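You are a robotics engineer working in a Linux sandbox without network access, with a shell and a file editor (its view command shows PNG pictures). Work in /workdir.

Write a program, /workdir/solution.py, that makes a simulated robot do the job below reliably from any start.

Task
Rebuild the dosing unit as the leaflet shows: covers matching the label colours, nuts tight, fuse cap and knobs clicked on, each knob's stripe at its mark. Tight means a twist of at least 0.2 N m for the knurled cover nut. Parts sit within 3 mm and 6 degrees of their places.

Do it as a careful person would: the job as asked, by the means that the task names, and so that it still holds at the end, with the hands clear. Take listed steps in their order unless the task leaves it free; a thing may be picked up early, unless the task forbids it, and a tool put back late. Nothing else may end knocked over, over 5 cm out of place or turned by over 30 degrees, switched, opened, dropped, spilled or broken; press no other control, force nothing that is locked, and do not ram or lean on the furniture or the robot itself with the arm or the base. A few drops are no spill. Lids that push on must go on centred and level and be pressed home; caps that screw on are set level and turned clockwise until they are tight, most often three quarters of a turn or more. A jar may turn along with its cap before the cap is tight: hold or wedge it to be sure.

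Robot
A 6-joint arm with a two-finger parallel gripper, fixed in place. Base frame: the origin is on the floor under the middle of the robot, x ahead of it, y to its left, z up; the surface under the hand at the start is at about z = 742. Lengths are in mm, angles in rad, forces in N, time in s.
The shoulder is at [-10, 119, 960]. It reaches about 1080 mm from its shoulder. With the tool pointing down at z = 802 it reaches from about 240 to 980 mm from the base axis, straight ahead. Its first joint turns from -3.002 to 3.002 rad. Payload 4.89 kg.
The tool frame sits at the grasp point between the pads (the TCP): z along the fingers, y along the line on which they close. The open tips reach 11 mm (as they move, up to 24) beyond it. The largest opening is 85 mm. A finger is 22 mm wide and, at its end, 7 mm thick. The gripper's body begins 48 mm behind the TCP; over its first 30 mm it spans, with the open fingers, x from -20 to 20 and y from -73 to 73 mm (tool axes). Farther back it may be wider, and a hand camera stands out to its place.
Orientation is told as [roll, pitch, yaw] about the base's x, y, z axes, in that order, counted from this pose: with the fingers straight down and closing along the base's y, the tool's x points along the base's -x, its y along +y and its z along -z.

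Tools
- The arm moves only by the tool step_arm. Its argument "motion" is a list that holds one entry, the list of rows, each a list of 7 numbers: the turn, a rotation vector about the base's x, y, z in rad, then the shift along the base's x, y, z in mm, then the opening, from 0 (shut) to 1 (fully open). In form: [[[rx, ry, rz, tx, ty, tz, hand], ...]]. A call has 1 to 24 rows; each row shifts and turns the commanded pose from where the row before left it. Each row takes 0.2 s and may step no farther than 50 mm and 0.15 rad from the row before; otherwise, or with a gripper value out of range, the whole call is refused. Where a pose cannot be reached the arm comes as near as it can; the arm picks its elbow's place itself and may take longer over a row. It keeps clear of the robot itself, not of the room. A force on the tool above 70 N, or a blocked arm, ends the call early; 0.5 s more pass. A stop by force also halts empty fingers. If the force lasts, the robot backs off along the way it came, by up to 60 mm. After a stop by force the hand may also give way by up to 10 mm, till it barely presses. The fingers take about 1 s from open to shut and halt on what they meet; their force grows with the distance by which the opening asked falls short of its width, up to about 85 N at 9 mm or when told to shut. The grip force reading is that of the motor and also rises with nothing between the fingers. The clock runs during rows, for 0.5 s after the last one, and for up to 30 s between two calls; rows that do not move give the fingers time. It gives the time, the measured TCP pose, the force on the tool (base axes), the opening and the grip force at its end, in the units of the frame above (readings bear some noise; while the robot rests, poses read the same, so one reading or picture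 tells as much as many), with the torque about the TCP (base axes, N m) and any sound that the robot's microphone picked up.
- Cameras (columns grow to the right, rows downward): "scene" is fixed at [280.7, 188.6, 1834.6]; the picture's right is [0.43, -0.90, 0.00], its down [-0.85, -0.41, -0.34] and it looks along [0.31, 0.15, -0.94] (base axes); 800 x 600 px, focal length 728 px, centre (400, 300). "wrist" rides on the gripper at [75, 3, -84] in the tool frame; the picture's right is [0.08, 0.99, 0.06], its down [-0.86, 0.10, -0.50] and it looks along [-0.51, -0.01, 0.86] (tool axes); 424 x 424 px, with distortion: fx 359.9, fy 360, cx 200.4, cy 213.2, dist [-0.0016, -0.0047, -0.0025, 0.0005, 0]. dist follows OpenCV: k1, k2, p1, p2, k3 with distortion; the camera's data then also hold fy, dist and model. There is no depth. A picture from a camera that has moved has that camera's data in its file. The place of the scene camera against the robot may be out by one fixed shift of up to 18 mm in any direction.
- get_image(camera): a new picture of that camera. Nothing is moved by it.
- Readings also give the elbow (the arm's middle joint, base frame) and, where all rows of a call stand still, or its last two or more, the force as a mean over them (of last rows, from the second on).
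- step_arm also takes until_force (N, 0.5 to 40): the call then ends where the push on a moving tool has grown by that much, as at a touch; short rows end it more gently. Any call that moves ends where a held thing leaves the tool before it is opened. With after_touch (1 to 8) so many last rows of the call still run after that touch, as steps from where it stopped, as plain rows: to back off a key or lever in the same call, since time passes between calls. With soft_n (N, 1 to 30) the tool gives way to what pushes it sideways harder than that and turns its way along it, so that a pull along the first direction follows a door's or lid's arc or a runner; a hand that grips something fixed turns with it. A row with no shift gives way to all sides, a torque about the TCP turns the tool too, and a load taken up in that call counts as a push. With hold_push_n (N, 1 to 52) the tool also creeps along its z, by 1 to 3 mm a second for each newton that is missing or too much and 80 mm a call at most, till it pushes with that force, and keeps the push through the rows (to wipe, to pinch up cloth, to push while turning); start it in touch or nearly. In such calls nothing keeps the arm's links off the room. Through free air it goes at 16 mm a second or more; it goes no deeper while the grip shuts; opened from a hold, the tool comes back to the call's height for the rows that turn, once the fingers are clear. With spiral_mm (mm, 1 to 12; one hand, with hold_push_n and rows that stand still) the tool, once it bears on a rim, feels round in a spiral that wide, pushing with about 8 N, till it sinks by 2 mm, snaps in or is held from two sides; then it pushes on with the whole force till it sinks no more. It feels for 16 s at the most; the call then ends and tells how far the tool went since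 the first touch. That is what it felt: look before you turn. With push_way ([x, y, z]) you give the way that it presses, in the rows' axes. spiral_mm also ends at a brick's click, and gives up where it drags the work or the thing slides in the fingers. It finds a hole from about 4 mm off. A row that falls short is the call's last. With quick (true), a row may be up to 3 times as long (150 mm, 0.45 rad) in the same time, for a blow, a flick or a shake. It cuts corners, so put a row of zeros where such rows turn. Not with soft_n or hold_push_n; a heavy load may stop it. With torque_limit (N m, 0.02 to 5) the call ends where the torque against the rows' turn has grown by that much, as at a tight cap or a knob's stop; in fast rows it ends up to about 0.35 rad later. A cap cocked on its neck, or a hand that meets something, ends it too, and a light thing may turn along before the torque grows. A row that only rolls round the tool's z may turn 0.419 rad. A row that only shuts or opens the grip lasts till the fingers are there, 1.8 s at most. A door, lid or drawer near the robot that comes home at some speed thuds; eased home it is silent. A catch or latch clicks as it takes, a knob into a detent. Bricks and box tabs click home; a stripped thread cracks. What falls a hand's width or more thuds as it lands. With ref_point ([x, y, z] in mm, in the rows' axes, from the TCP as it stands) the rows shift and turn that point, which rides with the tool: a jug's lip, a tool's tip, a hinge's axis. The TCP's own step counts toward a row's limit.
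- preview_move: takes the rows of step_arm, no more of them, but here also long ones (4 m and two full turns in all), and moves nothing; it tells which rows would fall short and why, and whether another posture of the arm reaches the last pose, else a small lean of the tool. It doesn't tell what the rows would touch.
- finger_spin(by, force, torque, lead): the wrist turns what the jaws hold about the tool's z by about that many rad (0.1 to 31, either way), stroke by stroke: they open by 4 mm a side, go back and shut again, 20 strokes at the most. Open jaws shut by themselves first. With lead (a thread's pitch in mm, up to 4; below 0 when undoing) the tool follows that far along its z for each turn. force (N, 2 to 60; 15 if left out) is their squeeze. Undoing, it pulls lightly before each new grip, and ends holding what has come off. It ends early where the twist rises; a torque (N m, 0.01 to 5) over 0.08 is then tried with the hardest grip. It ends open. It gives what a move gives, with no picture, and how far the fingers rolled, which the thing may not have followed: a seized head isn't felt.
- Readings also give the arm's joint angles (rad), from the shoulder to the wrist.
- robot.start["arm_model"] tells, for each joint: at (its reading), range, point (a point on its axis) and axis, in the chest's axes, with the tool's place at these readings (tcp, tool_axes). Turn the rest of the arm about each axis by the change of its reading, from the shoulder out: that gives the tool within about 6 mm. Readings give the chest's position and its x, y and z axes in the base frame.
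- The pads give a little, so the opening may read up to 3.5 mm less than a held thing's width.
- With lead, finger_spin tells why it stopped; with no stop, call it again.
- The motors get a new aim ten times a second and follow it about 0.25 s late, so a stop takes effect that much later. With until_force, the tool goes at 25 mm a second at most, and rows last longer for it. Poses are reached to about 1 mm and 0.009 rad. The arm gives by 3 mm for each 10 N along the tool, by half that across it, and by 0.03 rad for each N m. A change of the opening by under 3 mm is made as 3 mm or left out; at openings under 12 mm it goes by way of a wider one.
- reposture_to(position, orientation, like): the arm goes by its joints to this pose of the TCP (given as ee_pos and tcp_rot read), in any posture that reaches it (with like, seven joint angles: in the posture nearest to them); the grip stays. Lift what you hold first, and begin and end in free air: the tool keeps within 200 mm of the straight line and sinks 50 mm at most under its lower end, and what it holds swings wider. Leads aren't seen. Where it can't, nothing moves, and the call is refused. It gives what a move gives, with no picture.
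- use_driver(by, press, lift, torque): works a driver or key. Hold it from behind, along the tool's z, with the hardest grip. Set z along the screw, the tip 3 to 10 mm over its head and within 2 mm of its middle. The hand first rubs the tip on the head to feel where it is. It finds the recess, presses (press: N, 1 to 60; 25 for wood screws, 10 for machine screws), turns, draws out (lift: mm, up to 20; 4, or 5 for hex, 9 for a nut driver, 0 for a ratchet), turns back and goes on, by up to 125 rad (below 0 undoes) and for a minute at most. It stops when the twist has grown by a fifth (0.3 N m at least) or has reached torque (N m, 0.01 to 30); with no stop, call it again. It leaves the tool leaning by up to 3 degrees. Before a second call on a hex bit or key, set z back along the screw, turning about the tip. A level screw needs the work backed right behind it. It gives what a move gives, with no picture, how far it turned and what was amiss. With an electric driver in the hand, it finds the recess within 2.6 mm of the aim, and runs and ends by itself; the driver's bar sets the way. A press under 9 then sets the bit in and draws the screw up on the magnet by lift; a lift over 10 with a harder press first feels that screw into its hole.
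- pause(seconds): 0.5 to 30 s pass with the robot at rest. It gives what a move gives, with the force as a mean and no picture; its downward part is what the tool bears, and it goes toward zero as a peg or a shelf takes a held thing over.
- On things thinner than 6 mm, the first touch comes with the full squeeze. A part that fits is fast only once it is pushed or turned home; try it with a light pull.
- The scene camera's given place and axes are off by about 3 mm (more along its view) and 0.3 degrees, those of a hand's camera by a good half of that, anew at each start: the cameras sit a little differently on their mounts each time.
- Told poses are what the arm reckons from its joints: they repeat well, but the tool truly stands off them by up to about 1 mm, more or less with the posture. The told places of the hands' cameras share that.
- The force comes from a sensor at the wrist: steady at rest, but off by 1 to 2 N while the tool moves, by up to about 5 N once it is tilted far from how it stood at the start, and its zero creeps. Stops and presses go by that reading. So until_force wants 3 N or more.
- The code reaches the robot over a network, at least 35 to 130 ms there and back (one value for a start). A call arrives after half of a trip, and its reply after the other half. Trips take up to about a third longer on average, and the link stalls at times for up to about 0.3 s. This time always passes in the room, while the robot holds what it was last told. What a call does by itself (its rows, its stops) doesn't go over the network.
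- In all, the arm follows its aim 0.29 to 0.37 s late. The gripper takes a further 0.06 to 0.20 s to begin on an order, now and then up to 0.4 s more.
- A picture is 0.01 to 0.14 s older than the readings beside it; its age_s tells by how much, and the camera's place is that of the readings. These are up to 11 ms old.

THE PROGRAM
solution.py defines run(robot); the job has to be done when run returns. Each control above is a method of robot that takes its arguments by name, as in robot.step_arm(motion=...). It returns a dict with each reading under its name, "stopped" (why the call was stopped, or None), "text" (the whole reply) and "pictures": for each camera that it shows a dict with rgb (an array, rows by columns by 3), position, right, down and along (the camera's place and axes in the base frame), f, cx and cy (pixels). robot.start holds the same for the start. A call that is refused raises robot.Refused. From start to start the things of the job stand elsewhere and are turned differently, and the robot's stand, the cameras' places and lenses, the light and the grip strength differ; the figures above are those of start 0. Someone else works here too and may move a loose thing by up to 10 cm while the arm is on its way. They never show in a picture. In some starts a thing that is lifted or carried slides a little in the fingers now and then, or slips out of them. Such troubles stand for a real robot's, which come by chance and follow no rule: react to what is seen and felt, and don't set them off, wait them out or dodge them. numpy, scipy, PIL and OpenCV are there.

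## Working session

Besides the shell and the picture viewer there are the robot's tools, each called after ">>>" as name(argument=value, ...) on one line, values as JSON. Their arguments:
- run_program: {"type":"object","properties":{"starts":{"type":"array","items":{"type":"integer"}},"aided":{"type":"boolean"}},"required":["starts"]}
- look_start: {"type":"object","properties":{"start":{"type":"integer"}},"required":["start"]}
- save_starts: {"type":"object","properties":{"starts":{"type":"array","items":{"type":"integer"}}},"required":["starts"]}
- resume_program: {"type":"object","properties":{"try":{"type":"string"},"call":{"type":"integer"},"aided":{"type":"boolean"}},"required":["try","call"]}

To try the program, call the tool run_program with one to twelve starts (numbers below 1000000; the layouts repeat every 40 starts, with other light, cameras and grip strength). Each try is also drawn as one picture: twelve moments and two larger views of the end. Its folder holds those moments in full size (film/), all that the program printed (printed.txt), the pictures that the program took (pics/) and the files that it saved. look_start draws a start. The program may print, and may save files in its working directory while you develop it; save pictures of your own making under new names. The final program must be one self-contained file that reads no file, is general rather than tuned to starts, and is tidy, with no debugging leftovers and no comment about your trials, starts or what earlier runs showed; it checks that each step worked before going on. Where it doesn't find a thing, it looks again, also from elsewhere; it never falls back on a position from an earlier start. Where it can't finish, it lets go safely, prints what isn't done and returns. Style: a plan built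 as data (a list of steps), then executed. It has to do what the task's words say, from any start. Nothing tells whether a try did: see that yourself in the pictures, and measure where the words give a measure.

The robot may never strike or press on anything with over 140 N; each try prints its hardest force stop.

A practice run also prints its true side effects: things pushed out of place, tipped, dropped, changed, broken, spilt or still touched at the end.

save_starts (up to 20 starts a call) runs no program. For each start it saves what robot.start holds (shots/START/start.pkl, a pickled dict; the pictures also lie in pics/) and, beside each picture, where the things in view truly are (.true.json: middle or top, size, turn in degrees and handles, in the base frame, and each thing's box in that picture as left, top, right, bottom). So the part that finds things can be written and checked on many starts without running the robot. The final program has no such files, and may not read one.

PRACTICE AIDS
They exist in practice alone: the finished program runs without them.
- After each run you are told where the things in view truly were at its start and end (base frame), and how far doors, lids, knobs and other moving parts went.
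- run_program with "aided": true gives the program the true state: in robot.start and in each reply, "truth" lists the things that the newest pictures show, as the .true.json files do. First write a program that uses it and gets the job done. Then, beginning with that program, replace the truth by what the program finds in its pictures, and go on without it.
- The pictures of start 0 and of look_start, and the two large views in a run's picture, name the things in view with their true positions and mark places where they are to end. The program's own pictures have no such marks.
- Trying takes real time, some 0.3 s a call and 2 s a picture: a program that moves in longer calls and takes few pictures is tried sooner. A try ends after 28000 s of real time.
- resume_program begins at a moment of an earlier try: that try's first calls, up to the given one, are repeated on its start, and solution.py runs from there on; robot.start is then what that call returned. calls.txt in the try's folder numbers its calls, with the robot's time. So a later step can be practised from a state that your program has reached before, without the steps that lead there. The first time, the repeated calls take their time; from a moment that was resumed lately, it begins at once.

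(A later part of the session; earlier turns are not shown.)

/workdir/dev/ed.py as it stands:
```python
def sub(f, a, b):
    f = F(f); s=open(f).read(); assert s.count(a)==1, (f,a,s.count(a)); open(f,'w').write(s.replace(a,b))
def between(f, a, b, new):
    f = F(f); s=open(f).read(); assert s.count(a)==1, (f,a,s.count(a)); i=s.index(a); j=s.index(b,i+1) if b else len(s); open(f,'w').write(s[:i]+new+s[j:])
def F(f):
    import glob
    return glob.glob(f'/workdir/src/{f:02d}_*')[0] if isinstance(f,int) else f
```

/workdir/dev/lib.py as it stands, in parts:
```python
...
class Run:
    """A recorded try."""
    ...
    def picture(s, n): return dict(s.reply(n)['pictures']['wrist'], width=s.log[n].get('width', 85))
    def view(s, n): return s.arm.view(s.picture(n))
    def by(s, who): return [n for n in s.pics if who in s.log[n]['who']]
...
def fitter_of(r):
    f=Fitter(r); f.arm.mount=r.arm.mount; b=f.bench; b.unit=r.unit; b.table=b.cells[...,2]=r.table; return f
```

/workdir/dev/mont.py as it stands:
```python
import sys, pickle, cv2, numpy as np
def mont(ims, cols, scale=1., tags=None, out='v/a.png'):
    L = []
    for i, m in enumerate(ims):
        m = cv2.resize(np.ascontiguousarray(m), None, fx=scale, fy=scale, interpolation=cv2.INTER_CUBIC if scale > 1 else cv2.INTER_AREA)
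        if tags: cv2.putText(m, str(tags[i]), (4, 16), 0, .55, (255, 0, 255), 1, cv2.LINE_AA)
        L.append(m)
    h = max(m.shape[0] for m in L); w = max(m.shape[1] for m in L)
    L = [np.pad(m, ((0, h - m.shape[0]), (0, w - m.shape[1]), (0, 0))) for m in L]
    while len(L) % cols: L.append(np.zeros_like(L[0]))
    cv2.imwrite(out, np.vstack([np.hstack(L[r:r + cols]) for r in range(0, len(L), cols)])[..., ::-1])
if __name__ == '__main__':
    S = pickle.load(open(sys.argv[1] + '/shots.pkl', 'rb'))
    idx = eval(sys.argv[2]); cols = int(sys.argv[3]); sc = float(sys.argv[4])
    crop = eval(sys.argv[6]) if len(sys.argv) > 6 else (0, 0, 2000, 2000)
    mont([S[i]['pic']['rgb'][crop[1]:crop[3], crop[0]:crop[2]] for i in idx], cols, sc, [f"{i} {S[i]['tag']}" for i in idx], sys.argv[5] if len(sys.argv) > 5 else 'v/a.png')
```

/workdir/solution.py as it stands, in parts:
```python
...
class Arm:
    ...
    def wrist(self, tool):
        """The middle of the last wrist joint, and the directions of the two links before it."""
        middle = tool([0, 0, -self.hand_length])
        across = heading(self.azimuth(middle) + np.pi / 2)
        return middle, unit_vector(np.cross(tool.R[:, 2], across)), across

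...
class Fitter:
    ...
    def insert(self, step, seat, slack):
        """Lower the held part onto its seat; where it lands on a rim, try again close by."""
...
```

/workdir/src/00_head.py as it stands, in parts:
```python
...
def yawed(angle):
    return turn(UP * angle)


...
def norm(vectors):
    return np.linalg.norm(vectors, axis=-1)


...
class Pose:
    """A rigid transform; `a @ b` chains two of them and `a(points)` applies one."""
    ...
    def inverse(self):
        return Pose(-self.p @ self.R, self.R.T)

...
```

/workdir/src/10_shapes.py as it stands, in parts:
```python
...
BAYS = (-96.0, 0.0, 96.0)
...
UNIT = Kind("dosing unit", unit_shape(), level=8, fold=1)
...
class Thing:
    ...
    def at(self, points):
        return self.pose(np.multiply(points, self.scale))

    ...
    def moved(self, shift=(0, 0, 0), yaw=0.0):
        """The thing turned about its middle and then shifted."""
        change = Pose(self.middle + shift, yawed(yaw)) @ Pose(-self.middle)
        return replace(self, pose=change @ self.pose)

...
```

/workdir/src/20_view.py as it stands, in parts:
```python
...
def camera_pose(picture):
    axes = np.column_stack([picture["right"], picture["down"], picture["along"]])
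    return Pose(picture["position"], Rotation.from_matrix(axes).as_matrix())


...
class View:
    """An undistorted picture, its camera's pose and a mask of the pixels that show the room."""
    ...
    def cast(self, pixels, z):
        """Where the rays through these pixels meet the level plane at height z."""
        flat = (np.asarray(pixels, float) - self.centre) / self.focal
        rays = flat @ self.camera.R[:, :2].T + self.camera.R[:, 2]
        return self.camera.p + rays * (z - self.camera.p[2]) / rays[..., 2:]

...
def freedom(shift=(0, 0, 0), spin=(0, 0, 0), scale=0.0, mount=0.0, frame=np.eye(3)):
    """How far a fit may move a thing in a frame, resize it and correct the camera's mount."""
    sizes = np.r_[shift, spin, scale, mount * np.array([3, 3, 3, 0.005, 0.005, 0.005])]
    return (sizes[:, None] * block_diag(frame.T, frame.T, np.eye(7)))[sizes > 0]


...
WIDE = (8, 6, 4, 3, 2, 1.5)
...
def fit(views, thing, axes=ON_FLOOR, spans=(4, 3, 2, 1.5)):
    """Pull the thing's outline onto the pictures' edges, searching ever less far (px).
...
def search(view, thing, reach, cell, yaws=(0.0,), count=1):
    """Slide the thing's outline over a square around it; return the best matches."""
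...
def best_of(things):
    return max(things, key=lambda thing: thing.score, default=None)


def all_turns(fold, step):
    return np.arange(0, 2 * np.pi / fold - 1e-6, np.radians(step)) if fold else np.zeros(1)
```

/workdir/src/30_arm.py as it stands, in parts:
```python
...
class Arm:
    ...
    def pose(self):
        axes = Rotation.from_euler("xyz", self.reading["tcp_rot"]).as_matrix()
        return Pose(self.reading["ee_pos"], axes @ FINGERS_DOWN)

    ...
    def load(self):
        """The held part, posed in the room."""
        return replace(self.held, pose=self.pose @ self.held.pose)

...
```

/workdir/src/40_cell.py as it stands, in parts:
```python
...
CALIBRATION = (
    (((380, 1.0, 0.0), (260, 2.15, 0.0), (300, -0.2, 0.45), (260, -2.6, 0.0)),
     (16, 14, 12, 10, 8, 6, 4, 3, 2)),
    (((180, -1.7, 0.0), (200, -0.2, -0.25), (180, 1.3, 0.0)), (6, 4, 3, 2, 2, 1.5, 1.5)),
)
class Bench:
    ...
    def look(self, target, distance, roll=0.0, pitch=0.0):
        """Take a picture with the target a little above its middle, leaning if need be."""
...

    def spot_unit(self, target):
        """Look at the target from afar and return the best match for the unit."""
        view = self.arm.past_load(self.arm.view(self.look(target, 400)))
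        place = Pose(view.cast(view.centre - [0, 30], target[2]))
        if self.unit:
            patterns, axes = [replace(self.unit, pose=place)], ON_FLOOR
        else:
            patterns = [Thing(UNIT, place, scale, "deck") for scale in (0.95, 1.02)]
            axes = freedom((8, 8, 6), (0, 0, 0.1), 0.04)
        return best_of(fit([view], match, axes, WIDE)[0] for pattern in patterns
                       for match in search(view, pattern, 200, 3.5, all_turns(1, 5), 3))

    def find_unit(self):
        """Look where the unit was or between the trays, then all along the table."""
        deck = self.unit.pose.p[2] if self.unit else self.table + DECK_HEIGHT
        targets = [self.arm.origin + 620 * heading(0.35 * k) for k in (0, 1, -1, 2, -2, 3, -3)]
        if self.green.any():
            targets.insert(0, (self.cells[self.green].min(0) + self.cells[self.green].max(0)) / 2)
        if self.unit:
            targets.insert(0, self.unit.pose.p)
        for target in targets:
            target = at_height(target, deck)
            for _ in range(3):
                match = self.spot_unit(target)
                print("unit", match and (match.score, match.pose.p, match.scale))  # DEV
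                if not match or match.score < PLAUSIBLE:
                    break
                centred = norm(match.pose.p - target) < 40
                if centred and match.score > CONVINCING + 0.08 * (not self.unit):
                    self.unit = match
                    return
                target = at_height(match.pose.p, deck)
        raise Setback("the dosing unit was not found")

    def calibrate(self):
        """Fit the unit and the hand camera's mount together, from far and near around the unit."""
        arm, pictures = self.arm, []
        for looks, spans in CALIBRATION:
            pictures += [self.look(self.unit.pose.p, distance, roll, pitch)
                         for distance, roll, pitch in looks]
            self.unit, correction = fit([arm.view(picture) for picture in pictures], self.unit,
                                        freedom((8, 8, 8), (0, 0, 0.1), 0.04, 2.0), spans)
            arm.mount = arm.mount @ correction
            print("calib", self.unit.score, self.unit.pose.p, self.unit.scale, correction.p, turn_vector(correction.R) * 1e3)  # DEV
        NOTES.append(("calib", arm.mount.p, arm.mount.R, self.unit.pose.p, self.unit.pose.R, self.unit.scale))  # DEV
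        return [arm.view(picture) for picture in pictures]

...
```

>>> run_program(starts=[2000,2001,2002,2003,2004,2005,2006,2007,2008,2009])

```text
start 2000: the program ran to its end; ended at 2123 s after 541 calls; force stops 0; side effects: none; picture: runs/025_start2000/film.png
truly, at the start (base frame, mm): white dosing unit middle [569.0, 346.0, 787.0], turned 67.0 degrees; cream squeeze tube middle [781.0, 129.0, 756.0], turned 43.0 degrees; orange roller hub middle [569.0, 561.0, 759.0], turned -30.0 degrees; red pump cover middle [692.0, 624.0, 757.0], turned 149.0 degrees; cream squeeze tube middle [566.0, 635.0, 757.0], turned -162.0 degrees; orange roller hub middle [451.0, 752.0, 759.0], turned -56.0 degrees; blue pump cover middle [585.0, 759.0, 757.0], turned 27.0 degrees; cream squeeze tube middle [710.0, 78.0, 756.0], turned -73.0 degrees; orange roller hub middle [834.0, 32.0, 759.0], turned 54.0 degrees; yellow pump cover middle [683.0, 733.0, 757.0], turned -120.0 degrees; ceramic fuse middle [548.0, -94.0, 760.0], turned 4.0 degrees; knurled cover nut middle [478.0, 677.0, 753.0], turned -57.0 degrees; knurled cover nut middle [473.0, 617.0, 753.0], turned -80.0 degrees; black speed knob middle [738.0, 12.0, 754.0], turned -103.0 degrees; knurled cover nut middle [482.0, 576.0, 753.0], turned -21.0 degrees; knurled cover nut middle [566.0, 98.0, 753.0], turned 152.0 degrees
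truly, at the end (base frame, mm): white dosing unit middle [569.0, 346.0, 787.0], turned 67.0 degrees; cream squeeze tube middle [587.0, 440.0, 811.0], turned 67.0 degrees; red pump cover middle [505.0, 272.0, 826.0], turned 67.0 degrees; cream squeeze tube middle [516.0, 268.0, 811.0], turned 68.0 degrees; blue pump cover middle [540.0, 358.0, 826.0], turned 67.0 degrees; cream squeeze tube middle [551.0, 354.0, 811.0], turned 67.0 degrees; yellow pump cover middle [576.0, 444.0, 826.0], turned -112.0 degrees; knurled cover nut middle [611.0, 471.0, 827.0], turned 33.0 degrees; knurled cover nut middle [541.0, 417.0, 827.0], turned 49.0 degrees; black speed knob middle [655.0, 411.0, 808.0], turned 69.0 degrees; knurled cover nut middle [576.0, 385.0, 827.0], turned 69.0 degrees; knurled cover nut middle [469.0, 245.0, 827.0], turned -170.0 degrees; black speed knob middle [619.0, 325.0, 808.0], turned 67.0 degrees; knurled cover nut middle [540.0, 299.0, 827.0], turned -153.0 degrees; knurled cover nut middle [505.0, 331.0, 827.0], turned -99.0 degrees; black speed knob middle [583.0, 239.0, 808.0], turned 68.0 degrees
The dosing unit is rebuilt.

start 2001: the program ran to its end; ended at 2201 s after 578 calls; force stops 0; side effects: none; picture: runs/025_start2001/film.png
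truly, at the start (base frame, mm): white dosing unit middle [621.0, 375.0, 775.0], turned 165.0 degrees; cream squeeze tube middle [611.0, 777.0, 747.0], turned 89.0 degrees; orange roller hub middle [623.0, 624.0, 749.0], turned 73.0 degrees; red pump cover middle [730.0, 652.0, 747.0], turned -132.0 degrees; cream squeeze tube middle [651.0, 683.0, 747.0], turned -173.0 degrees; orange roller hub middle [522.0, 782.0, 749.0], turned -151.0 degrees; blue pump cover middle [733.0, 782.0, 747.0], turned -134.0 degrees; cream squeeze tube middle [760.0, 157.0, 747.0], turned 10.0 degrees; orange roller hub middle [883.0, 99.0, 749.0], turned 80.0 degrees; yellow pump cover middle [859.0, 194.0, 747.0], turned 29.0 degrees; ceramic fuse middle [716.0, 9.0, 754.0], turned 35.0 degrees; knurled cover nut middle [556.0, 720.0, 743.0], turned 25.0 degrees; knurled cover nut middle [531.0, 676.0, 743.0], turned -178.0 degrees; black speed knob middle [793.0, 79.0, 744.0], turned -12.0 degrees; knurled cover nut middle [525.0, 636.0, 743.0], turned 25.0 degrees; knurled cover nut middle [651.0, 166.0, 743.0], turned 167.0 degrees
truly, at the end (base frame, mm): white dosing unit middle [620.0, 375.0, 775.0], turned 165.0 degrees; cream squeeze tube middle [616.0, 357.0, 799.0], turned 164.0 degrees; red pump cover middle [698.0, 323.0, 813.0], turned -16.0 degrees; cream squeeze tube middle [701.0, 334.0, 799.0], turned 165.0 degrees; blue pump cover middle [613.0, 346.0, 813.0], turned -15.0 degrees; cream squeeze tube middle [530.0, 379.0, 799.0], turned 164.0 degrees; yellow pump cover middle [527.0, 369.0, 813.0], turned -15.0 degrees; knurled cover nut middle [496.0, 399.0, 814.0], turned 81.0 degrees; knurled cover nut middle [557.0, 339.0, 814.0], turned -120.0 degrees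; black speed knob middle [634.0, 425.0, 796.0], turned 165.0 degrees; knurled cover nut middle [582.0, 376.0, 814.0], turned 67.0 degrees; knurled cover nut middle [668.0, 353.0, 814.0], turned -65.0 degrees; black speed knob middle [548.0, 448.0, 796.0], turned 164.0 degrees; knurled cover nut middle [729.0, 293.0, 814.0], turned 28.0 degrees; knurled cover nut middle [643.0, 316.0, 814.0], turned -57.0 degrees; black speed knob middle [720.0, 402.0, 796.0], turned 166.0 degrees
The dosing unit is rebuilt.

start 2002: the program ran to its end; ended at 1963 s after 540 calls; force stops 0; side effects: none; picture: runs/025_start2002/film.png
truly, at the start (base frame, mm): white dosing unit middle [644.0, 274.0, 788.0], turned -20.0 degrees; cream squeeze tube middle [775.0, 715.0, 759.0], turned 93.0 degrees; orange roller hub middle [673.0, 539.0, 761.0], turned -5.0 degrees; red pump cover middle [663.0, 728.0, 759.0], turned -128.0 degrees; cream squeeze tube middle [838.0, 32.0, 759.0], turned -41.0 degrees; blue pump cover middle [762.0, 573.0, 759.0], turned -119.0 degrees; cream squeeze tube middle [705.0, 57.0, 759.0], turned -64.0 degrees; orange roller hub middle [814.0, -65.0, 761.0], turned -177.0 degrees; yellow pump cover middle [664.0, 629.0, 759.0], turned 40.0 degrees; ceramic fuse middle [633.0, -86.0, 766.0], turned -123.0 degrees; knurled cover nut middle [579.0, 635.0, 755.0], turned -67.0 degrees; knurled cover nut middle [568.0, 583.0, 755.0], turned -178.0 degrees; black speed knob middle [754.0, -5.0, 756.0], turned 14.0 degrees; knurled cover nut middle [603.0, 543.0, 755.0], turned -171.0 degrees; knurled cover nut middle [536.0, 80.0, 751.0], turned -58.0 degrees; black speed knob middle [732.0, -81.0, 756.0], turned 55.0 degrees
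truly, at the end (base frame, mm): white dosing unit middle [643.0, 274.0, 788.0], turned -19.0 degrees; cream squeeze tube middle [735.0, 262.0, 811.0], turned -20.0 degrees; red pump cover middle [569.0, 333.0, 826.0], turned -19.0 degrees; cream squeeze tube middle [650.0, 292.0, 811.0], turned -20.0 degrees; blue pump cover middle [654.0, 303.0, 826.0], turned 161.0 degrees; cream squeeze tube middle [565.0, 322.0, 811.0], turned -20.0 degrees; yellow pump cover middle [738.0, 272.0, 826.0], turned -19.0 degrees; knurled cover nut middle [766.0, 240.0, 827.0], turned 176.0 degrees; knurled cover nut middle [710.0, 305.0, 827.0], turned -170.0 degrees; black speed knob middle [710.0, 195.0, 809.0], turned -19.0 degrees; knurled cover nut middle [681.0, 270.0, 827.0], turned -66.0 degrees; knurled cover nut middle [596.0, 300.0, 827.0], turned 61.0 degrees; black speed knob middle [626.0, 225.0, 809.0], turned -18.0 degrees; knurled cover nut middle [625.0, 335.0, 827.0], turned 35.0 degrees; knurled cover nut middle [540.0, 365.0, 827.0], turned 172.0 degrees; black speed knob middle [541.0, 255.0, 809.0], turned -19.0 degrees
The dosing unit is rebuilt.

start 2003: the program ran to its end; ended at 1759 s after 486 calls; force stops 0; side effects: none; picture: runs/025_start2003/film.png
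truly, at the start (base frame, mm): white dosing unit middle [465.0, 355.0, 779.0], turned -11.0 degrees; cream squeeze tube middle [430.0, 790.0, 746.0], turned -60.0 degrees; orange roller hub middle [484.0, 636.0, 749.0], turned -171.0 degrees; red pump cover middle [535.0, 798.0, 746.0], turned -17.0 degrees; cream squeeze tube middle [461.0, 708.0, 746.0], turned 97.0 degrees; orange roller hub middle [337.0, 784.0, 749.0], turned 40.0 degrees; blue pump cover middle [596.0, 698.0, 746.0], turned 106.0 degrees; cream squeeze tube middle [722.0, 139.0, 746.0], turned 74.0 degrees; orange roller hub middle [736.0, 23.0, 749.0], turned 104.0 degrees; yellow pump cover middle [598.0, 142.0, 746.0], turned 40.0 degrees; ceramic fuse middle [461.0, -58.0, 755.0], turned -26.0 degrees; knurled cover nut middle [358.0, 731.0, 742.0], turned 63.0 degrees; knurled cover nut middle [362.0, 671.0, 742.0], turned -60.0 degrees; black speed knob middle [625.0, 77.0, 744.0], turned -110.0 degrees; knurled cover nut middle [372.0, 613.0, 742.0], turned -117.0 degrees; knurled cover nut middle [466.0, 88.0, 742.0], turned -56.0 degrees
truly, at the end (base frame, mm): white dosing unit middle [465.0, 355.0, 779.0], turned -11.0 degrees; cream squeeze tube middle [568.0, 357.0, 805.0], turned -11.0 degrees; red pump cover middle [373.0, 407.0, 822.0], turned -11.0 degrees; cream squeeze tube middle [470.0, 376.0, 805.0], turned -11.0 degrees; blue pump cover middle [472.0, 388.0, 822.0], turned 169.0 degrees; cream squeeze tube middle [371.0, 395.0, 805.0], turned -11.0 degrees; yellow pump cover middle [570.0, 369.0, 822.0], turned -11.0 degrees; knurled cover nut middle [606.0, 338.0, 823.0], turned 115.0 degrees; knurled cover nut middle [533.0, 400.0, 823.0], turned -69.0 degrees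; black speed knob middle [454.0, 298.0, 802.0], turned -10.0 degrees; knurled cover nut middle [507.0, 356.0, 823.0], turned -63.0 degrees; knurled cover nut middle [336.0, 438.0, 823.0], turned -61.0 degrees; black speed knob middle [552.0, 279.0, 802.0], turned -9.0 degrees; knurled cover nut middle [409.0, 375.0, 823.0], turned 73.0 degrees; knurled cover nut middle [435.0, 419.0, 823.0], turned -148.0 degrees; black speed knob middle [355.0, 316.0, 802.0], turned -10.0 degrees
The dosing unit is rebuilt.

start 2004: the program ran to its end; ended at 63 s after 25 calls; force stops 0; side effects: none; picture: runs/025_start2004/film.png
truly, at the start (base frame, mm): white dosing unit middle [456.0, 396.0, 797.0], turned -2.0 degrees; cream squeeze tube middle [500.0, 789.0, 764.0], turned -55.0 degrees; orange roller hub middle [515.0, 587.0, 767.0], turned -174.0 degrees; red pump cover middle [730.0, 200.0, 764.0], turned 162.0 degrees; cream squeeze tube middle [510.0, 668.0, 764.0], turned 142.0 degrees; orange roller hub middle [393.0, 797.0, 767.0], turned -127.0 degrees; blue pump cover middle [638.0, 638.0, 764.0], turned -81.0 degrees; cream squeeze tube middle [625.0, 177.0, 764.0], turned -51.0 degrees; orange roller hub middle [770.0, 92.0, 767.0], turned 16.0 degrees; yellow pump cover middle [621.0, 775.0, 764.0], turned -30.0 degrees; ceramic fuse middle [576.0, 24.0, 773.0], turned 151.0 degrees; knurled cover nut middle [424.0, 716.0, 760.0], turned 68.0 degrees; knurled cover nut middle [389.0, 645.0, 760.0], turned 44.0 degrees; black speed knob middle [660.0, 108.0, 762.0], turned 124.0 degrees; knurled cover nut middle [401.0, 593.0, 760.0], turned -140.0 degrees; knurled cover nut middle [549.0, 197.0, 760.0], turned 37.0 degrees
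truly, at the end (base frame, mm): white dosing unit middle [456.0, 396.0, 797.0], turned -2.0 degrees; cream squeeze tube middle [500.0, 789.0, 764.0], turned -55.0 degrees; orange roller hub middle [515.0, 587.0, 767.0], turned -174.0 degrees; red pump cover middle [730.0, 200.0, 764.0], turned 162.0 degrees; cream squeeze tube middle [510.0, 668.0, 764.0], turned 142.0 degrees; orange roller hub middle [393.0, 797.0, 767.0], turned -127.0 degrees; blue pump cover middle [638.0, 638.0, 764.0], turned -81.0 degrees; cream squeeze tube middle [625.0, 177.0, 764.0], turned -51.0 degrees; orange roller hub middle [770.0, 92.0, 767.0], turned 16.0 degrees; yellow pump cover middle [621.0, 775.0, 764.0], turned -30.0 degrees; ceramic fuse middle [576.0, 24.0, 773.0], turned 151.0 degrees; knurled cover nut middle [424.0, 716.0, 760.0], turned 68.0 degrees; knurled cover nut middle [389.0, 645.0, 760.0], turned 44.0 degrees; black speed knob middle [660.0, 108.0, 762.0], turned 124.0 degrees; knurled cover nut middle [401.0, 593.0, 760.0], turned -140.0 degrees; knurled cover nut middle [549.0, 197.0, 760.0], turned 37.0 degrees
Stopped, as the dosing unit was not found.
Not done: the whole job

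start 2005: the program ran to its end; ended at 2003 s after 529 calls; force stops 0; side effects: none; picture: runs/025_start2005/film.png
truly, at the start (base frame, mm): white dosing unit middle [486.0, 408.0, 779.0], turned 89.0 degrees; cream squeeze tube middle [633.0, 792.0, 747.0], turned -159.0 degrees; orange roller hub middle [507.0, 629.0, 750.0], turned 156.0 degrees; red pump cover middle [503.0, 807.0, 747.0], turned 46.0 degrees; cream squeeze tube middle [730.0, 138.0, 747.0], turned 35.0 degrees; orange roller hub middle [385.0, 800.0, 750.0], turned -31.0 degrees; blue pump cover middle [633.0, 681.0, 747.0], turned 89.0 degrees; cream squeeze tube middle [639.0, 164.0, 747.0], turned -72.0 degrees; orange roller hub middle [743.0, 44.0, 750.0], turned 15.0 degrees; yellow pump cover middle [500.0, 709.0, 747.0], turned -1.0 degrees; ceramic fuse middle [495.0, 7.0, 755.0], turned 81.0 degrees; knurled cover nut middle [400.0, 750.0, 743.0], turned -91.0 degrees; knurled cover nut middle [415.0, 711.0, 743.0], turned 80.0 degrees; black speed knob middle [667.0, 88.0, 744.0], turned 132.0 degrees; knurled cover nut middle [424.0, 653.0, 743.0], turned 82.0 degrees; knurled cover nut middle [548.0, 157.0, 743.0], turned -160.0 degrees
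truly, at the end (base frame, mm): white dosing unit middle [486.0, 408.0, 779.0], turned 89.0 degrees; cream squeeze tube middle [466.0, 508.0, 805.0], turned 89.0 degrees; red pump cover middle [452.0, 309.0, 821.0], turned -90.0 degrees; cream squeeze tube middle [465.0, 408.0, 805.0], turned 89.0 degrees; blue pump cover middle [453.0, 408.0, 821.0], turned 89.0 degrees; cream squeeze tube middle [464.0, 309.0, 805.0], turned 89.0 degrees; yellow pump cover middle [454.0, 507.0, 821.0], turned -91.0 degrees; knurled cover nut middle [478.0, 548.0, 822.0], turned 154.0 degrees; knurled cover nut middle [430.0, 466.0, 822.0], turned -144.0 degrees; black speed knob middle [545.0, 506.0, 802.0], turned 89.0 degrees; knurled cover nut middle [477.0, 449.0, 822.0], turned -78.0 degrees; knurled cover nut middle [476.0, 350.0, 822.0], turned 156.0 degrees; black speed knob middle [544.0, 407.0, 802.0], turned 91.0 degrees; knurled cover nut middle [429.0, 367.0, 822.0], turned -54.0 degrees; knurled cover nut middle [427.0, 268.0, 822.0], turned -30.0 degrees; black speed knob middle [543.0, 308.0, 802.0], turned 89.0 degrees
The dosing unit is rebuilt.

start 2006: the program ran to its end; ended at 1842 s after 505 calls; force stops 0; side effects: none; picture: runs/025_start2006/film.png
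truly, at the start (base frame, mm): white dosing unit middle [655.0, 264.0, 773.0], turned -142.0 degrees; cream squeeze tube middle [724.0, 715.0, 744.0], turned 145.0 degrees; orange roller hub middle [675.0, 497.0, 747.0], turned -126.0 degrees; red pump cover middle [614.0, 674.0, 744.0], turned -174.0 degrees; cream squeeze tube middle [928.0, 38.0, 744.0], turned -162.0 degrees; orange roller hub middle [506.0, 647.0, 747.0], turned 179.0 degrees; blue pump cover middle [651.0, 583.0, 744.0], turned 13.0 degrees; cream squeeze tube middle [792.0, 600.0, 744.0], turned -42.0 degrees; orange roller hub middle [907.0, -42.0, 747.0], turned -42.0 degrees; yellow pump cover middle [803.0, 60.0, 744.0], turned 71.0 degrees; ceramic fuse middle [661.0, -20.0, 752.0], turned -16.0 degrees; knurled cover nut middle [539.0, 598.0, 740.0], turned 65.0 degrees; knurled cover nut middle [569.0, 555.0, 740.0], turned 44.0 degrees; black speed knob middle [836.0, 9.0, 742.0], turned -60.0 degrees; knurled cover nut middle [591.0, 457.0, 740.0], turned 12.0 degrees; knurled cover nut middle [747.0, 100.0, 740.0], turned -135.0 degrees
truly, at the end (base frame, mm): white dosing unit middle [655.0, 265.0, 773.0], turned -142.0 degrees; cream squeeze tube middle [668.0, 250.0, 797.0], turned -142.0 degrees; red pump cover middle [745.0, 298.0, 812.0], turned -142.0 degrees; cream squeeze tube middle [596.0, 194.0, 797.0], turned -142.0 degrees; blue pump cover middle [674.0, 241.0, 812.0], turned 38.0 degrees; cream squeeze tube middle [739.0, 306.0, 797.0], turned -142.0 degrees; yellow pump cover middle [603.0, 185.0, 812.0], turned 38.0 degrees; knurled cover nut middle [560.0, 179.0, 813.0], turned -139.0 degrees; knurled cover nut middle [646.0, 191.0, 813.0], turned -139.0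 degrees; black speed knob middle [551.0, 250.0, 795.0], turned -142.0 degrees; knurled cover nut middle [631.0, 235.0, 813.0], turned -42.0 degrees; knurled cover nut middle [717.0, 248.0, 813.0], turned 126.0 degrees; black speed knob middle [622.0, 307.0, 795.0], turned -142.0 degrees; knurled cover nut middle [788.0, 304.0, 813.0], turned 22.0 degrees; knurled cover nut middle [702.0, 291.0, 813.0], turned -8.0 degrees; black speed knob middle [693.0, 363.0, 795.0], turned -142.0 degrees
The dosing unit is rebuilt.

start 2007: the program ran to its end; ended at 2295 s after 582 calls; force stops 0; side effects: none; picture: runs/025_start2007/film.png
truly, at the start (base frame, mm): white dosing unit middle [718.0, 173.0, 779.0], turned 15.0 degrees; cream squeeze tube middle [834.0, 457.0, 748.0], turned 74.0 degrees; orange roller hub middle [792.0, 369.0, 750.0], turned -126.0 degrees; red pump cover middle [937.0, 399.0, 748.0], turned -41.0 degrees; cream squeeze tube middle [923.0, 533.0, 748.0], turned 45.0 degrees; orange roller hub middle [721.0, 587.0, 750.0], turned -60.0 degrees; blue pump cover middle [889.0, -124.0, 747.0], turned -128.0 degrees; cream squeeze tube middle [777.0, -91.0, 747.0], turned 19.0 degrees; orange roller hub middle [893.0, -232.0, 750.0], turned 96.0 degrees; yellow pump cover middle [836.0, 546.0, 748.0], turned 153.0 degrees; ceramic fuse middle [648.0, -248.0, 756.0], turned -106.0 degrees; knurled cover nut middle [724.0, 491.0, 743.0], turned -155.0 degrees; knurled cover nut middle [738.0, 448.0, 743.0], turned 31.0 degrees; black speed knob middle [808.0, -166.0, 745.0], turned -176.0 degrees; knurled cover nut middle [707.0, 385.0, 743.0], turned 33.0 degrees; knurled cover nut middle [633.0, -81.0, 743.0],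 turned 24.0 degrees
truly, at the end (base frame, mm): white dosing unit middle [718.0, 174.0, 779.0], turned 15.0 degrees; cream squeeze tube middle [619.0, 168.0, 805.0], turned 15.0 degrees; red pump cover middle [615.0, 179.0, 821.0], turned 16.0 degrees; cream squeeze tube middle [713.0, 194.0, 805.0], turned 16.0 degrees; blue pump cover middle [709.0, 205.0, 821.0], turned -165.0 degrees; cream squeeze tube middle [807.0, 220.0, 805.0], turned 16.0 degrees; yellow pump cover middle [804.0, 231.0, 821.0], turned -164.0 degrees; knurled cover nut middle [849.0, 219.0, 822.0], turned 106.0 degrees; knurled cover nut middle [758.0, 243.0, 822.0], turned 62.0 degrees; black speed knob middle [827.0, 145.0, 802.0], turned 15.0 degrees; knurled cover nut middle [754.0, 193.0, 822.0], turned 5.0 degrees; knurled cover nut middle [660.0, 167.0, 822.0], turned 27.0 degrees; black speed knob middle [733.0, 119.0, 802.0], turned 16.0 degrees; knurled cover nut middle [664.0, 217.0, 822.0], turned -110.0 degrees; knurled cover nut middle [569.0, 191.0, 822.0], turned -160.0 degrees; black speed knob middle [638.0, 92.0, 802.0], turned 16.0 degrees
The dosing unit is rebuilt.

start 2008: the program ran to its end; ended at 2369 s after 589 calls; force stops 0; side effects: none; picture: runs/025_start2008/film.png
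truly, at the start (base frame, mm): white dosing unit middle [635.0, 199.0, 787.0], turned -105.0 degrees; cream squeeze tube middle [741.0, 578.0, 756.0], turned 93.0 degrees; orange roller hub middle [724.0, 413.0, 758.0], turned -100.0 degrees; red pump cover middle [752.0, 480.0, 756.0], turned -174.0 degrees; cream squeeze tube middle [877.0, 553.0, 756.0], turned 116.0 degrees; orange roller hub middle [649.0, 619.0, 758.0], turned -171.0 degrees; blue pump cover middle [632.0, -73.0, 756.0], turned -4.0 degrees; cream squeeze tube middle [882.0, 418.0, 756.0], turned 163.0 degrees; orange roller hub middle [753.0, -168.0, 758.0], turned 5.0 degrees; yellow pump cover middle [740.0, -89.0, 756.0], turned 93.0 degrees; ceramic fuse middle [489.0, -264.0, 764.0], turned -56.0 degrees; knurled cover nut middle [642.0, 560.0, 752.0], turned 179.0 degrees; knurled cover nut middle [663.0, 485.0, 752.0], turned 16.0 degrees; black speed knob middle [649.0, -138.0, 753.0], turned 59.0 degrees; knurled cover nut middle [620.0, 442.0, 752.0], turned 107.0 degrees; knurled cover nut middle [563.0, -97.0, 752.0], turned -72.0 degrees
truly, at the end (base frame, mm): white dosing unit middle [634.0, 199.0, 787.0], turned -105.0 degrees; cream squeeze tube middle [654.0, 194.0, 812.0], turned -105.0 degrees; red pump cover middle [691.0, 285.0, 829.0], turned -105.0 degrees; cream squeeze tube middle [629.0, 100.0, 812.0], turned -105.0 degrees; blue pump cover middle [666.0, 191.0, 829.0], turned 75.0 degrees; cream squeeze tube middle [680.0, 288.0, 812.0], turned -105.0 degrees; yellow pump cover middle [640.0, 97.0, 829.0], turned 75.0 degrees; knurled cover nut middle [673.0, 130.0, 830.0], turned -147.0 degrees; knurled cover nut middle [632.0, 158.0, 830.0], turned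 167.0 degrees; black speed knob middle [605.0, 308.0, 810.0], turned -105.0 degrees; knurled cover nut middle [699.0, 224.0, 830.0], turned 14.0 degrees; knurled cover nut middle [658.0, 252.0, 830.0], turned -59.0 degrees; black speed knob middle [554.0, 120.0, 810.0], turned -104.0 degrees; knurled cover nut middle [607.0, 64.0, 830.0], turned 160.0 degrees; knurled cover nut middle [724.0, 317.0, 830.0], turned 83.0 degrees; black speed knob middle [580.0, 214.0, 810.0], turned -106.0 degrees
The dosing unit is rebuilt.

start 2009: the program ran to its end; ended at 2344 s after 543 calls; force stops 0; side effects: none; picture: runs/025_start2009/film.png
truly, at the start (base frame, mm): white dosing unit middle [525.0, 322.0, 796.0], turned 159.0 degrees; cream squeeze tube middle [623.0, 716.0, 765.0], turned 67.0 degrees; orange roller hub middle [551.0, 558.0, 767.0], turned -8.0 degrees; red pump cover middle [677.0, 566.0, 765.0], turned -108.0 degrees; cream squeeze tube middle [710.0, 82.0, 764.0], turned 13.0 degrees; orange roller hub middle [541.0, 763.0, 767.0], turned -105.0 degrees; blue pump cover middle [711.0, 655.0, 765.0], turned -120.0 degrees; cream squeeze tube middle [626.0, 66.0, 764.0], turned -98.0 degrees; orange roller hub middle [704.0, -26.0, 767.0], turned 175.0 degrees; yellow pump cover middle [582.0, 635.0, 765.0], turned -161.0 degrees; ceramic fuse middle [487.0, -67.0, 772.0], turned 166.0 degrees; knurled cover nut middle [528.0, 695.0, 760.0], turned 160.0 degrees; knurled cover nut middle [482.0, 651.0, 760.0], turned -33.0 degrees; black speed knob middle [622.0, 3.0, 762.0], turned -175.0 degrees; knurled cover nut middle [482.0, 615.0, 760.0], turned -177.0 degrees; knurled cover nut middle [474.0, 101.0, 760.0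], turned -23.0 degrees
truly, at the end (base frame, mm): white dosing unit middle [519.0, 317.0, 796.0], turned 159.0 degrees; cream squeeze tube middle [422.0, 331.0, 821.0], turned 159.0 degrees; red pump cover middle [598.0, 252.0, 837.0], turned 160.0 degrees; cream squeeze tube middle [512.0, 298.0, 821.0], turned 159.0 degrees; blue pump cover middle [507.0, 287.0, 837.0], turned 160.0 degrees; cream squeeze tube middle [603.0, 263.0, 821.0], turned 160.0 degrees; yellow pump cover middle [417.0, 321.0, 837.0], turned 160.0 degrees; knurled cover nut middle [478.0, 322.0, 838.0], turned 160.0 degrees; knurled cover nut middle [387.0, 356.0, 838.0], turned -26.0 degrees; black speed knob middle [538.0, 369.0, 818.0], turned 161.0 degrees; knurled cover nut middle [446.0, 285.0, 838.0], turned 7.0 degrees; knurled cover nut middle [537.0, 251.0, 838.0], turned -130.0 degrees; black speed knob middle [448.0, 403.0, 818.0], turned 160.0 degrees; knurled cover nut middle [627.0, 217.0, 838.0], turned 61.0 degrees; knurled cover nut middle [569.0, 288.0, 838.0], turned -145.0 degrees; black speed knob middle [629.0, 336.0, 818.0], turned 158.0 degrees
The dosing unit is rebuilt.
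```

```bash
cd /workdir && cp solution.py old/solution_025.py && ls runs/025_start2004 runs/025_start2004/pics | head -50 | tr '\n' ' '; head -c 1200 runs/025_start2009/calls.txt; python3 - <<'E'
import sys,glob,cv2
sys.path.insert(0,'dev'); from mont import mont
F=sorted(glob.glob('runs/025_start2004/pics/*wrist.png'))
mont([cv2.imread(f)[...,::-1] for f in F[:12]],4,.8,[f.split('/')[-1][:3] for f in F])
E
```

```text
runs/025_start2004: calls.txt film film.png pics printed.txt solution.py  runs/025_start2004/pics: 000_scene.json 000_scene.png 000_wrist.json 000_wrist.png 002_wrist.json 002_wrist.png 005_wrist.json 005_wrist.png 007_wrist.json 007_wrist.png 010_wrist.json 010_wrist.png 013_wrist.json 013_wrist.png 015_wrist.json 015_wrist.png 018_wrist.json 018_wrist.png 021_wrist.json 021_wrist.png 024_wrist.json 024_wrist.png 026_wrist.json 026_wrist.png 029_wrist.json 029_wrist.png 032_wrist.json 032_wrist.png 1 2.3 s step_arm
2 2.3 s get_image
3 5.5 s step_arm
4 5.6 s get_image
5 10.4 s step_arm
6 10.5 s get_image
7 13.3 s step_arm
8 13.3 s get_image
9 18.3 s step_arm
10 18.4 s get_image
11 23.6 s step_arm
12 23.7 s get_image
13 26.7 s step_arm
14 26.7 s get_image
15 30.3 s step_arm
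16 30.4 s get_image
17 34.0 s step_arm
18 34.1 s get_image
19 37.5 s step_arm
20 37.5 s get_image
21 42.9 s step_arm
22 42.9 s get_image
23 49.7 s step_arm
24 49.8 s get_image
25 55.9 s step_arm
26 55.9 s get_image
27 64.4 s step_arm
28 64.4 s get_image
29 71.4 s step_arm
30 71.4 s get_image
31 80.8 s step_arm
32 83.8 s step_arm
33 83.9 s get_image
34 85.5 s step_arm
35 87.4 s step_arm
36 89.2 s step_arm
37 94.9 s step_arm
38 96.5 s step_arm
39 100.9 s step_arm
40 105.7 s step_arm
41 106.8 s step_arm
42 108.3 s step_arm
43 109.5 s step_arm
44 112.4 s step_arm
45 112.5 s get_image
46 119.5 s step_arm
47 119.5 s get_image
48 125.2 s step_arm
49 127.7 s step_arm
50 127.8 s get_image
51 159.9 s step_arm
52 163.1 s step_arm
53 163.2 s get_image
54 164.8 s step_arm
55 166.7 s step_arm
56 168.3 s step_arm
57 171.4 s step_arm
58 173.2 s step_arm
59 173.2 s get_image
60 175.0 s step_arm
61 176.7 s step_arm
62 180.1 s
```

View /workdir/v/a.png

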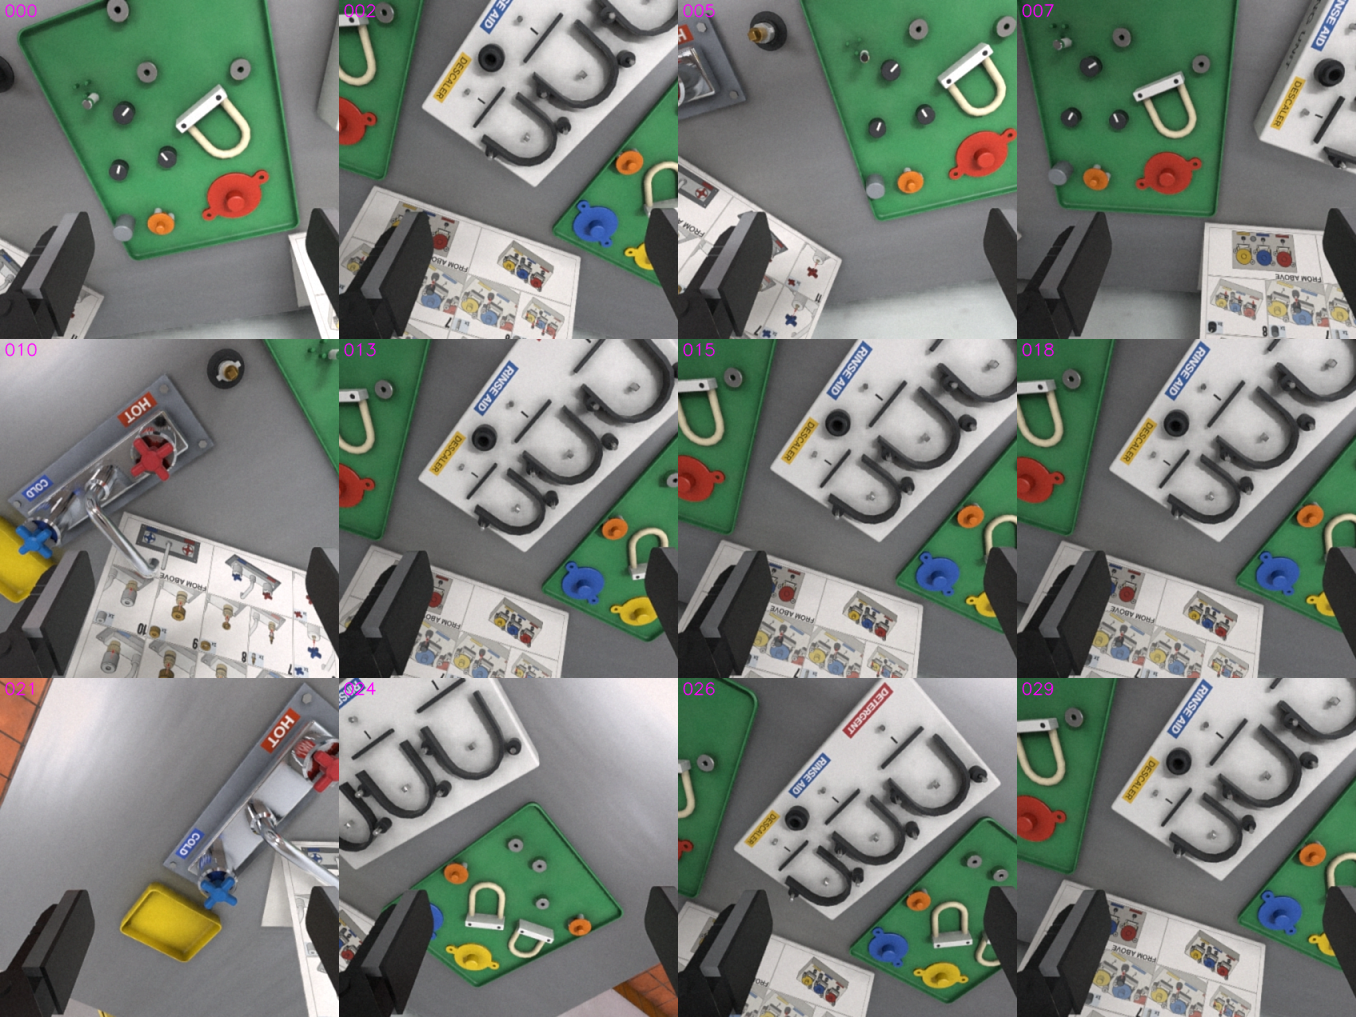

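```bash
cd /workdir && cat runs/025_start2004/pics/002_wrist.json | tr -d ' \n'; echo; cat >> dev/lib.py <<'E'
def saved_view(f, mount=None):
    """A view from a try's pics folder (no log needed); the hand is masked as if open."""
    p=dict(json.load(open(f[:-3]+'json')),rgb=cv2.imread(f)[...,::-1]); p.setdefault('f',p.get('fx')); cam=camera_pose(p)
    m=Pose([75,3,-84],Rotation.from_matrix(np.column_stack([[0,1,0],[-.86,0,-.51],[-.51,0,.86]])).as_matrix())
    return View(p,cam,cam@m.inverse(),85)
E
cat > dev/t_unit.py <<'E'
from lib import *
for f in sorted(glob.glob('runs/025_start2004/pics/*wrist.png'))[1:]:
    v=saved_view(f); place=Pose(v.cast(v.centre-[0,30],802)); out=[]
    for sc in (.95,1.02,1.07):
        for m in search(v,Thing(UNIT,place,sc,'deck'),200,3.5,all_turns(1,5),3):
            q=fit([v],m,freedom((8,8,6),(0,0,.1),.04),WIDE)[0]; out.append((sc,round(m.score,2),round(q.score,2),*q.pose.p[:2].round(),round(q.scale,2)))
    print(f[-13:-10],[o for o in out if o[2]>.3])
E
python3 dev/t_unit.py
```

```text
{"position":[440.4,335.8,1169.2],"right":[-0.5904,0.8059,-0.0459],"down":[0.6978,0.5382,0.4728],"along":[0.4057,0.2471,-0.88],"f":366.8,"cx":218.7,"cy":205.5,"fy":366.0,"dist":[-0.0301,0.0246,0.0005,-0.0007,0],"model":"radial","age_s":0.034}
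002 [(0.95, 0.39, 0.34, 463.0, 394.0, 1.0), (1.02, 0.48, 0.43, 461.0, 395.0, 1.05), (1.07, 0.49, 0.85, 457.0, 397.0, 1.09), (1.07, 0.42, 0.6, 562.0, 393.0, 1.09)]
005 []
007 []
010 []
013 [(0.95, 0.33, 0.32, 363.0, 403.0, 1.01), (1.02, 0.55, 0.37, 464.0, 395.0, 1.05), (1.02, 0.41, 0.63, 561.0, 393.0, 1.08), (1.02, 0.37, 0.42, 358.0, 400.0, 1.06), (1.07, 0.59, 0.87, 459.0, 398.0, 1.09), (1.07, 0.45, 0.63, 563.0, 394.0, 1.09), (1.07, 0.35, 0.78, 354.0, 401.0, 1.09)]
015 [(0.95, 0.43, 0.31, 464.0, 399.0, 0.99), (1.02, 0.5, 0.48, 461.0, 396.0, 1.07), (1.02, 0.41, 0.62, 561.0, 393.0, 1.08), (1.07, 0.51, 0.87, 458.0, 397.0, 1.09), (1.07, 0.45, 0.62, 562.0, 394.0, 1.09)]
018 [(1.02, 0.5, 0.32, 465.0, 396.0, 1.05), (1.02, 0.41, 0.62, 561.0, 393.0, 1.08), (1.07, 0.51, 0.88, 458.0, 397.0, 1.09), (1.07, 0.45, 0.62, 562.0, 394.0, 1.09)]
021 []
024 [(1.02, 0.4, 0.36, 366.0, 396.0, 1.05), (1.02, 0.39, 0.48, 467.0, 392.0, 1.05), (1.07, 0.41, 0.92, 464.0, 394.0, 1.09), (1.07, 0.4, 0.68, 360.0, 397.0, 1.09)]
026 [(1.02, 0.57, 0.59, 463.0, 397.0, 1.07), (1.02, 0.41, 0.7, 563.0, 393.0, 1.08), (1.02, 0.4, 0.43, 360.0, 400.0, 1.07), (1.07, 0.64, 0.91, 461.0, 398.0, 1.09), (1.07, 0.43, 0.7, 566.0, 394.0, 1.09), (1.07, 0.42, 0.73, 357.0, 401.0, 1.09)]
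029 [(1.02, 0.51, 0.34, 463.0, 396.0, 1.05), (1.02, 0.41, 0.62, 561.0, 393.0, 1.08), (1.07, 0.49, 0.86, 458.0, 397.0, 1.09), (1.07, 0.44, 0.62, 562.0, 394.0, 1.09)]
032 []
```

```bash
cd /workdir/dev && cat > /tmp/e.py <<'E'
from ed import *
sub(40,"for scale in (0.95, 1.02)]","for scale in np.linspace(0.88, 1.12, 6)]")
between(40,"        return best_of(fit([view], match, axes, WIDE)[0] for pattern","    def find_unit(",'''        best = best_of(fit([view], match, axes, WIDE)[0] for pattern in patterns
                       for match in search(view, pattern, 200, 3.5, all_turns(1, 5), 3))
        # The bays look alike, so a match may be off by one of them.
        return best and best_of(
            fit([view], best.moved(best.at([bay, 0, 0]) - best.pose.p), axes, WIDE)[0]
            for bay in BAYS)

''')
E
grep -c "linspace(0.88" ../src/40_cell.py; python3 -c "exec(open('/tmp/e.py').read())"; cd ..; cat > dev/t_unit.py <<'E'
from lib import *
import time
r=Run('runs/024_start1009'); b=fitter_of(r).bench; b.unit=None; b.look=lambda *a:None
for f in sorted(glob.glob('runs/025_start2004/pics/*wrist.png'))[1:]:
    b.arm.view=lambda p:saved_view(f); t=time.time(); m=b.spot_unit(np.array([0,0,802.])); print(f[-13:-10],m and (round(m.score,2),*m.pose.p.round(),round(m.scale,2)),round(time.time()-t,1),end=' | ')
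print()
for d in sorted(glob.glob('runs/024*')+glob.glob('runs/018_start1004')):
    r=Run(d); arm=r.arm; U=r.unit; eye=r.view(r.by('spot_unit')[-1]).camera.p; P=[r.picture(n) for n in r.by('calibrate')[:7]]; out=[]
    for dz in (-28,-20,-14,14,20,28):
        k=(U.pose.p[2]+dz-eye[2])/(U.pose.p[2]-eye[2]); u=replace(U,pose=Pose(eye+k*(U.pose.p-eye),U.pose.R),scale=U.scale*k); arm.mount=arm.told_mount
        for n,(_,spans) in zip((4,7),CALIBRATION):
            u,c=fit([arm.view(p) for p in P[:n]],u,freedom((8,8,8),(0,0,.1),.04,2.),spans); arm.mount=arm.mount@c
        out.append((round(u.score,2),round(norm(u.pose.p-U.pose.p),1)))
    print(d[-4:],round(U.pose.p[2]),out)
E
timeout 570 python3 dev/t_unit.py
```

```text
0
002 (0.85, 457.0, 397.0, 800.0, 1.1) 7.2 | 005 None 6.0 | 007 (0.2, 590.0, 206.0, 804.0, 1.16) 7.0 | 010 (0.26, 831.0, -290.0, 802.0, 0.9) 6.6 | 013 (0.87, 459.0, 398.0, 803.0, 1.09) 7.3 | 015 (0.87, 458.0, 398.0, 803.0, 1.09) 6.9 | 018 (0.87, 458.0, 397.0, 803.0, 1.09) 7.3 | 021 (0.21, 585.0, -275.0, 802.0, 0.94) 6.4 | 024 (0.94, 569.0, 390.0, 803.0, 1.09) 7.2 | 026 (0.91, 462.0, 399.0, 800.0, 1.1) 7.3 | 029 (0.86, 458.0, 398.0, 800.0, 1.1) 8.0 | 032 (0.23, 307.0, -531.0, 802.0, 0.89) 8.2 | 
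1004 812 [(0.82, 0.0), (0.82, 0.0), (0.82, 0.0), (0.82, 0.0), (0.82, 0.0), (0.18, 7.9)]
1009 810 [(0.33, 3.8), (0.37, 12.9), (0.84, 0.0), (0.84, 0.0), (0.84, 0.0), (0.2, 11.2)]
1023 796 [(0.84, 0.0), (0.84, 0.0), (0.84, 0.0), (0.84, 0.0), (0.84, 0.0), (0.18, 9.1)]
1027 792 [(0.85, 0.0), (0.85, 0.0), (0.85, 0.0), (0.85, 0.0), (0.85, 0.0), (0.32, 9.1)]
1029 808 [(0.47, 7.1), (0.84, 0.0), (0.84, 0.0), (0.84, 0.0), (0.41, 3.6), (0.24, 36.9)]
1030 797 [(0.83, 0.0), (0.83, 0.0), (0.83, 0.0), (0.83, 0.0), (0.83, 0.0), (0.83, 0.0)]
1035 790 [(0.85, 0.0), (0.85, 0.0), (0.85, 0.0), (0.85, 0.0), (0.85, 0.0), (0.85, 0.0)]
1036 805 [(0.44, 12.7), (0.84, 0.0), (0.84, 0.0), (0.84, 0.0), (0.28, 12.4), (0.21, 11.0)]
1038 801 [(0.78, 0.0), (0.78, 0.0), (0.78, 0.0), (0.78, 0.0), (0.78, 0.0), (0.22, 6.7)]
1039 791 [(0.87, 0.0), (0.87, 0.0), (0.87, 0.0), (0.87, 0.0), (0.87, 0.0), (0.41, 6.3)]
```

```bash
cd /workdir/dev && cat > /tmp/e.py <<'E'
from ed import *
between(40,"        arm, pictures = self.arm, []\n",'            print("calib"','''        arm, unit, pictures = self.arm, self.unit, []
        axes = freedom((8, 8, 8), (0, 0, 0.1), 0.04, 2.0)
        # The one picture so far does not tell a large unit from a near one.
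        sight = unit.pose.p - arm.pose(arm.mount.p)
        guesses = [replace(unit.moved(k * sight), scale=(1 + k) * unit.scale)
                   for k in np.linspace(-0.07, 0.07, 5)]
        for looks, spans in CALIBRATION:
            pictures += [self.look(self.unit.pose.p, *look) for look in looks]
            views = [arm.view(picture) for picture in pictures]
            self.unit, correction = max((fit(views, guess, axes, spans) for guess in guesses),
                                        key=lambda result: result[0].score)
            arm.mount, guesses = arm.mount @ correction, [self.unit]
''')
E
grep -c "sight = " ../src/40_cell.py; python3 -c "exec(open('/tmp/e.py').read())"; cd ..; cat > dev/t_shift.py <<'E'
from lib import *
d=sys.argv[1]; x,y,z,yaw,sc=map(float,sys.argv[2:7]); U=Thing(UNIT,Pose([x,y,z],yawed(np.radians(yaw))),sc,'deck')
for f in sorted(glob.glob(f'runs/{d}/pics/*wrist.png')):
    j=json.load(open(f[:-3]+'json'))
    if norm(np.subtract(j['position'],[x,y,z])[:2])>190 or j['position'][2]>z+200: continue
    q=best_of(fit([saved_view(f)],U.moved(s),freedom((5,5,0),(0,0,.02)),(14,10,8,6,4,3,2))[0] for s in ([0,0,0],[-6,-5,0]))
    print(f.split('/')[-1][:3],round(q.score,2),(q.pose.p-U.pose.p)[:2].round(0),end=' | ')
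E
python3 dev/t_shift.py 025_start2009 525 322 810.5 159 1.01; echo; ls runs/025_start2009/film; ls runs/025_start2009/pics | tail -2
```

```text
0
018 0.54 [-2. -4.] | 021 0.49 [-1. -5.] | 023 0.47 [ 0. -2.] | 080 0.56 [-1. -5.] | 103 0.42 [-0. -1.] | 144 0.0 [0. 0.] | 150 0.44 [ 0. -1.] | 170 0.31 [ 1. -3.] | 180 0.0 [0. 0.] | 190 0.34 [ 0. -4.] | 210 0.3 [ 0. -4.] | 229 0.3 [-2. -4.] | 269 0.17 [-1. -4.] | 295 0.27 [ 0. -4.] | 313 0.23 [-3. -6.] | 343 0.2 [ 1. -5.] | 373 0.24 [-3. -7.] | 403 0.22 [-1. -6.] | 432 0.24 [-4. -7.] | 461 0.23 [-5. -7.] | 495 0.41 [-6. -9.] | 512 0.36 [-6. -9.] | 540 0.59 [-9. -9.] | 554 0.64 [-9. -9.] | 565 0.25 [-5. -4.] | 580 0.27 [-5. -5.] | 592 0.27 [-6. -7.] | 603 0.26 [-6. -8.] | 
00_0s.png
01_37s.png
02_95s.png
03_160s.png
04_257s.png
05_386s.png
06_591s.png
07_979s.png
08_1286s.png
09_1594s.png
10_2081s.png
11_2344s.png
603_wrist.json
603_wrist.png
```

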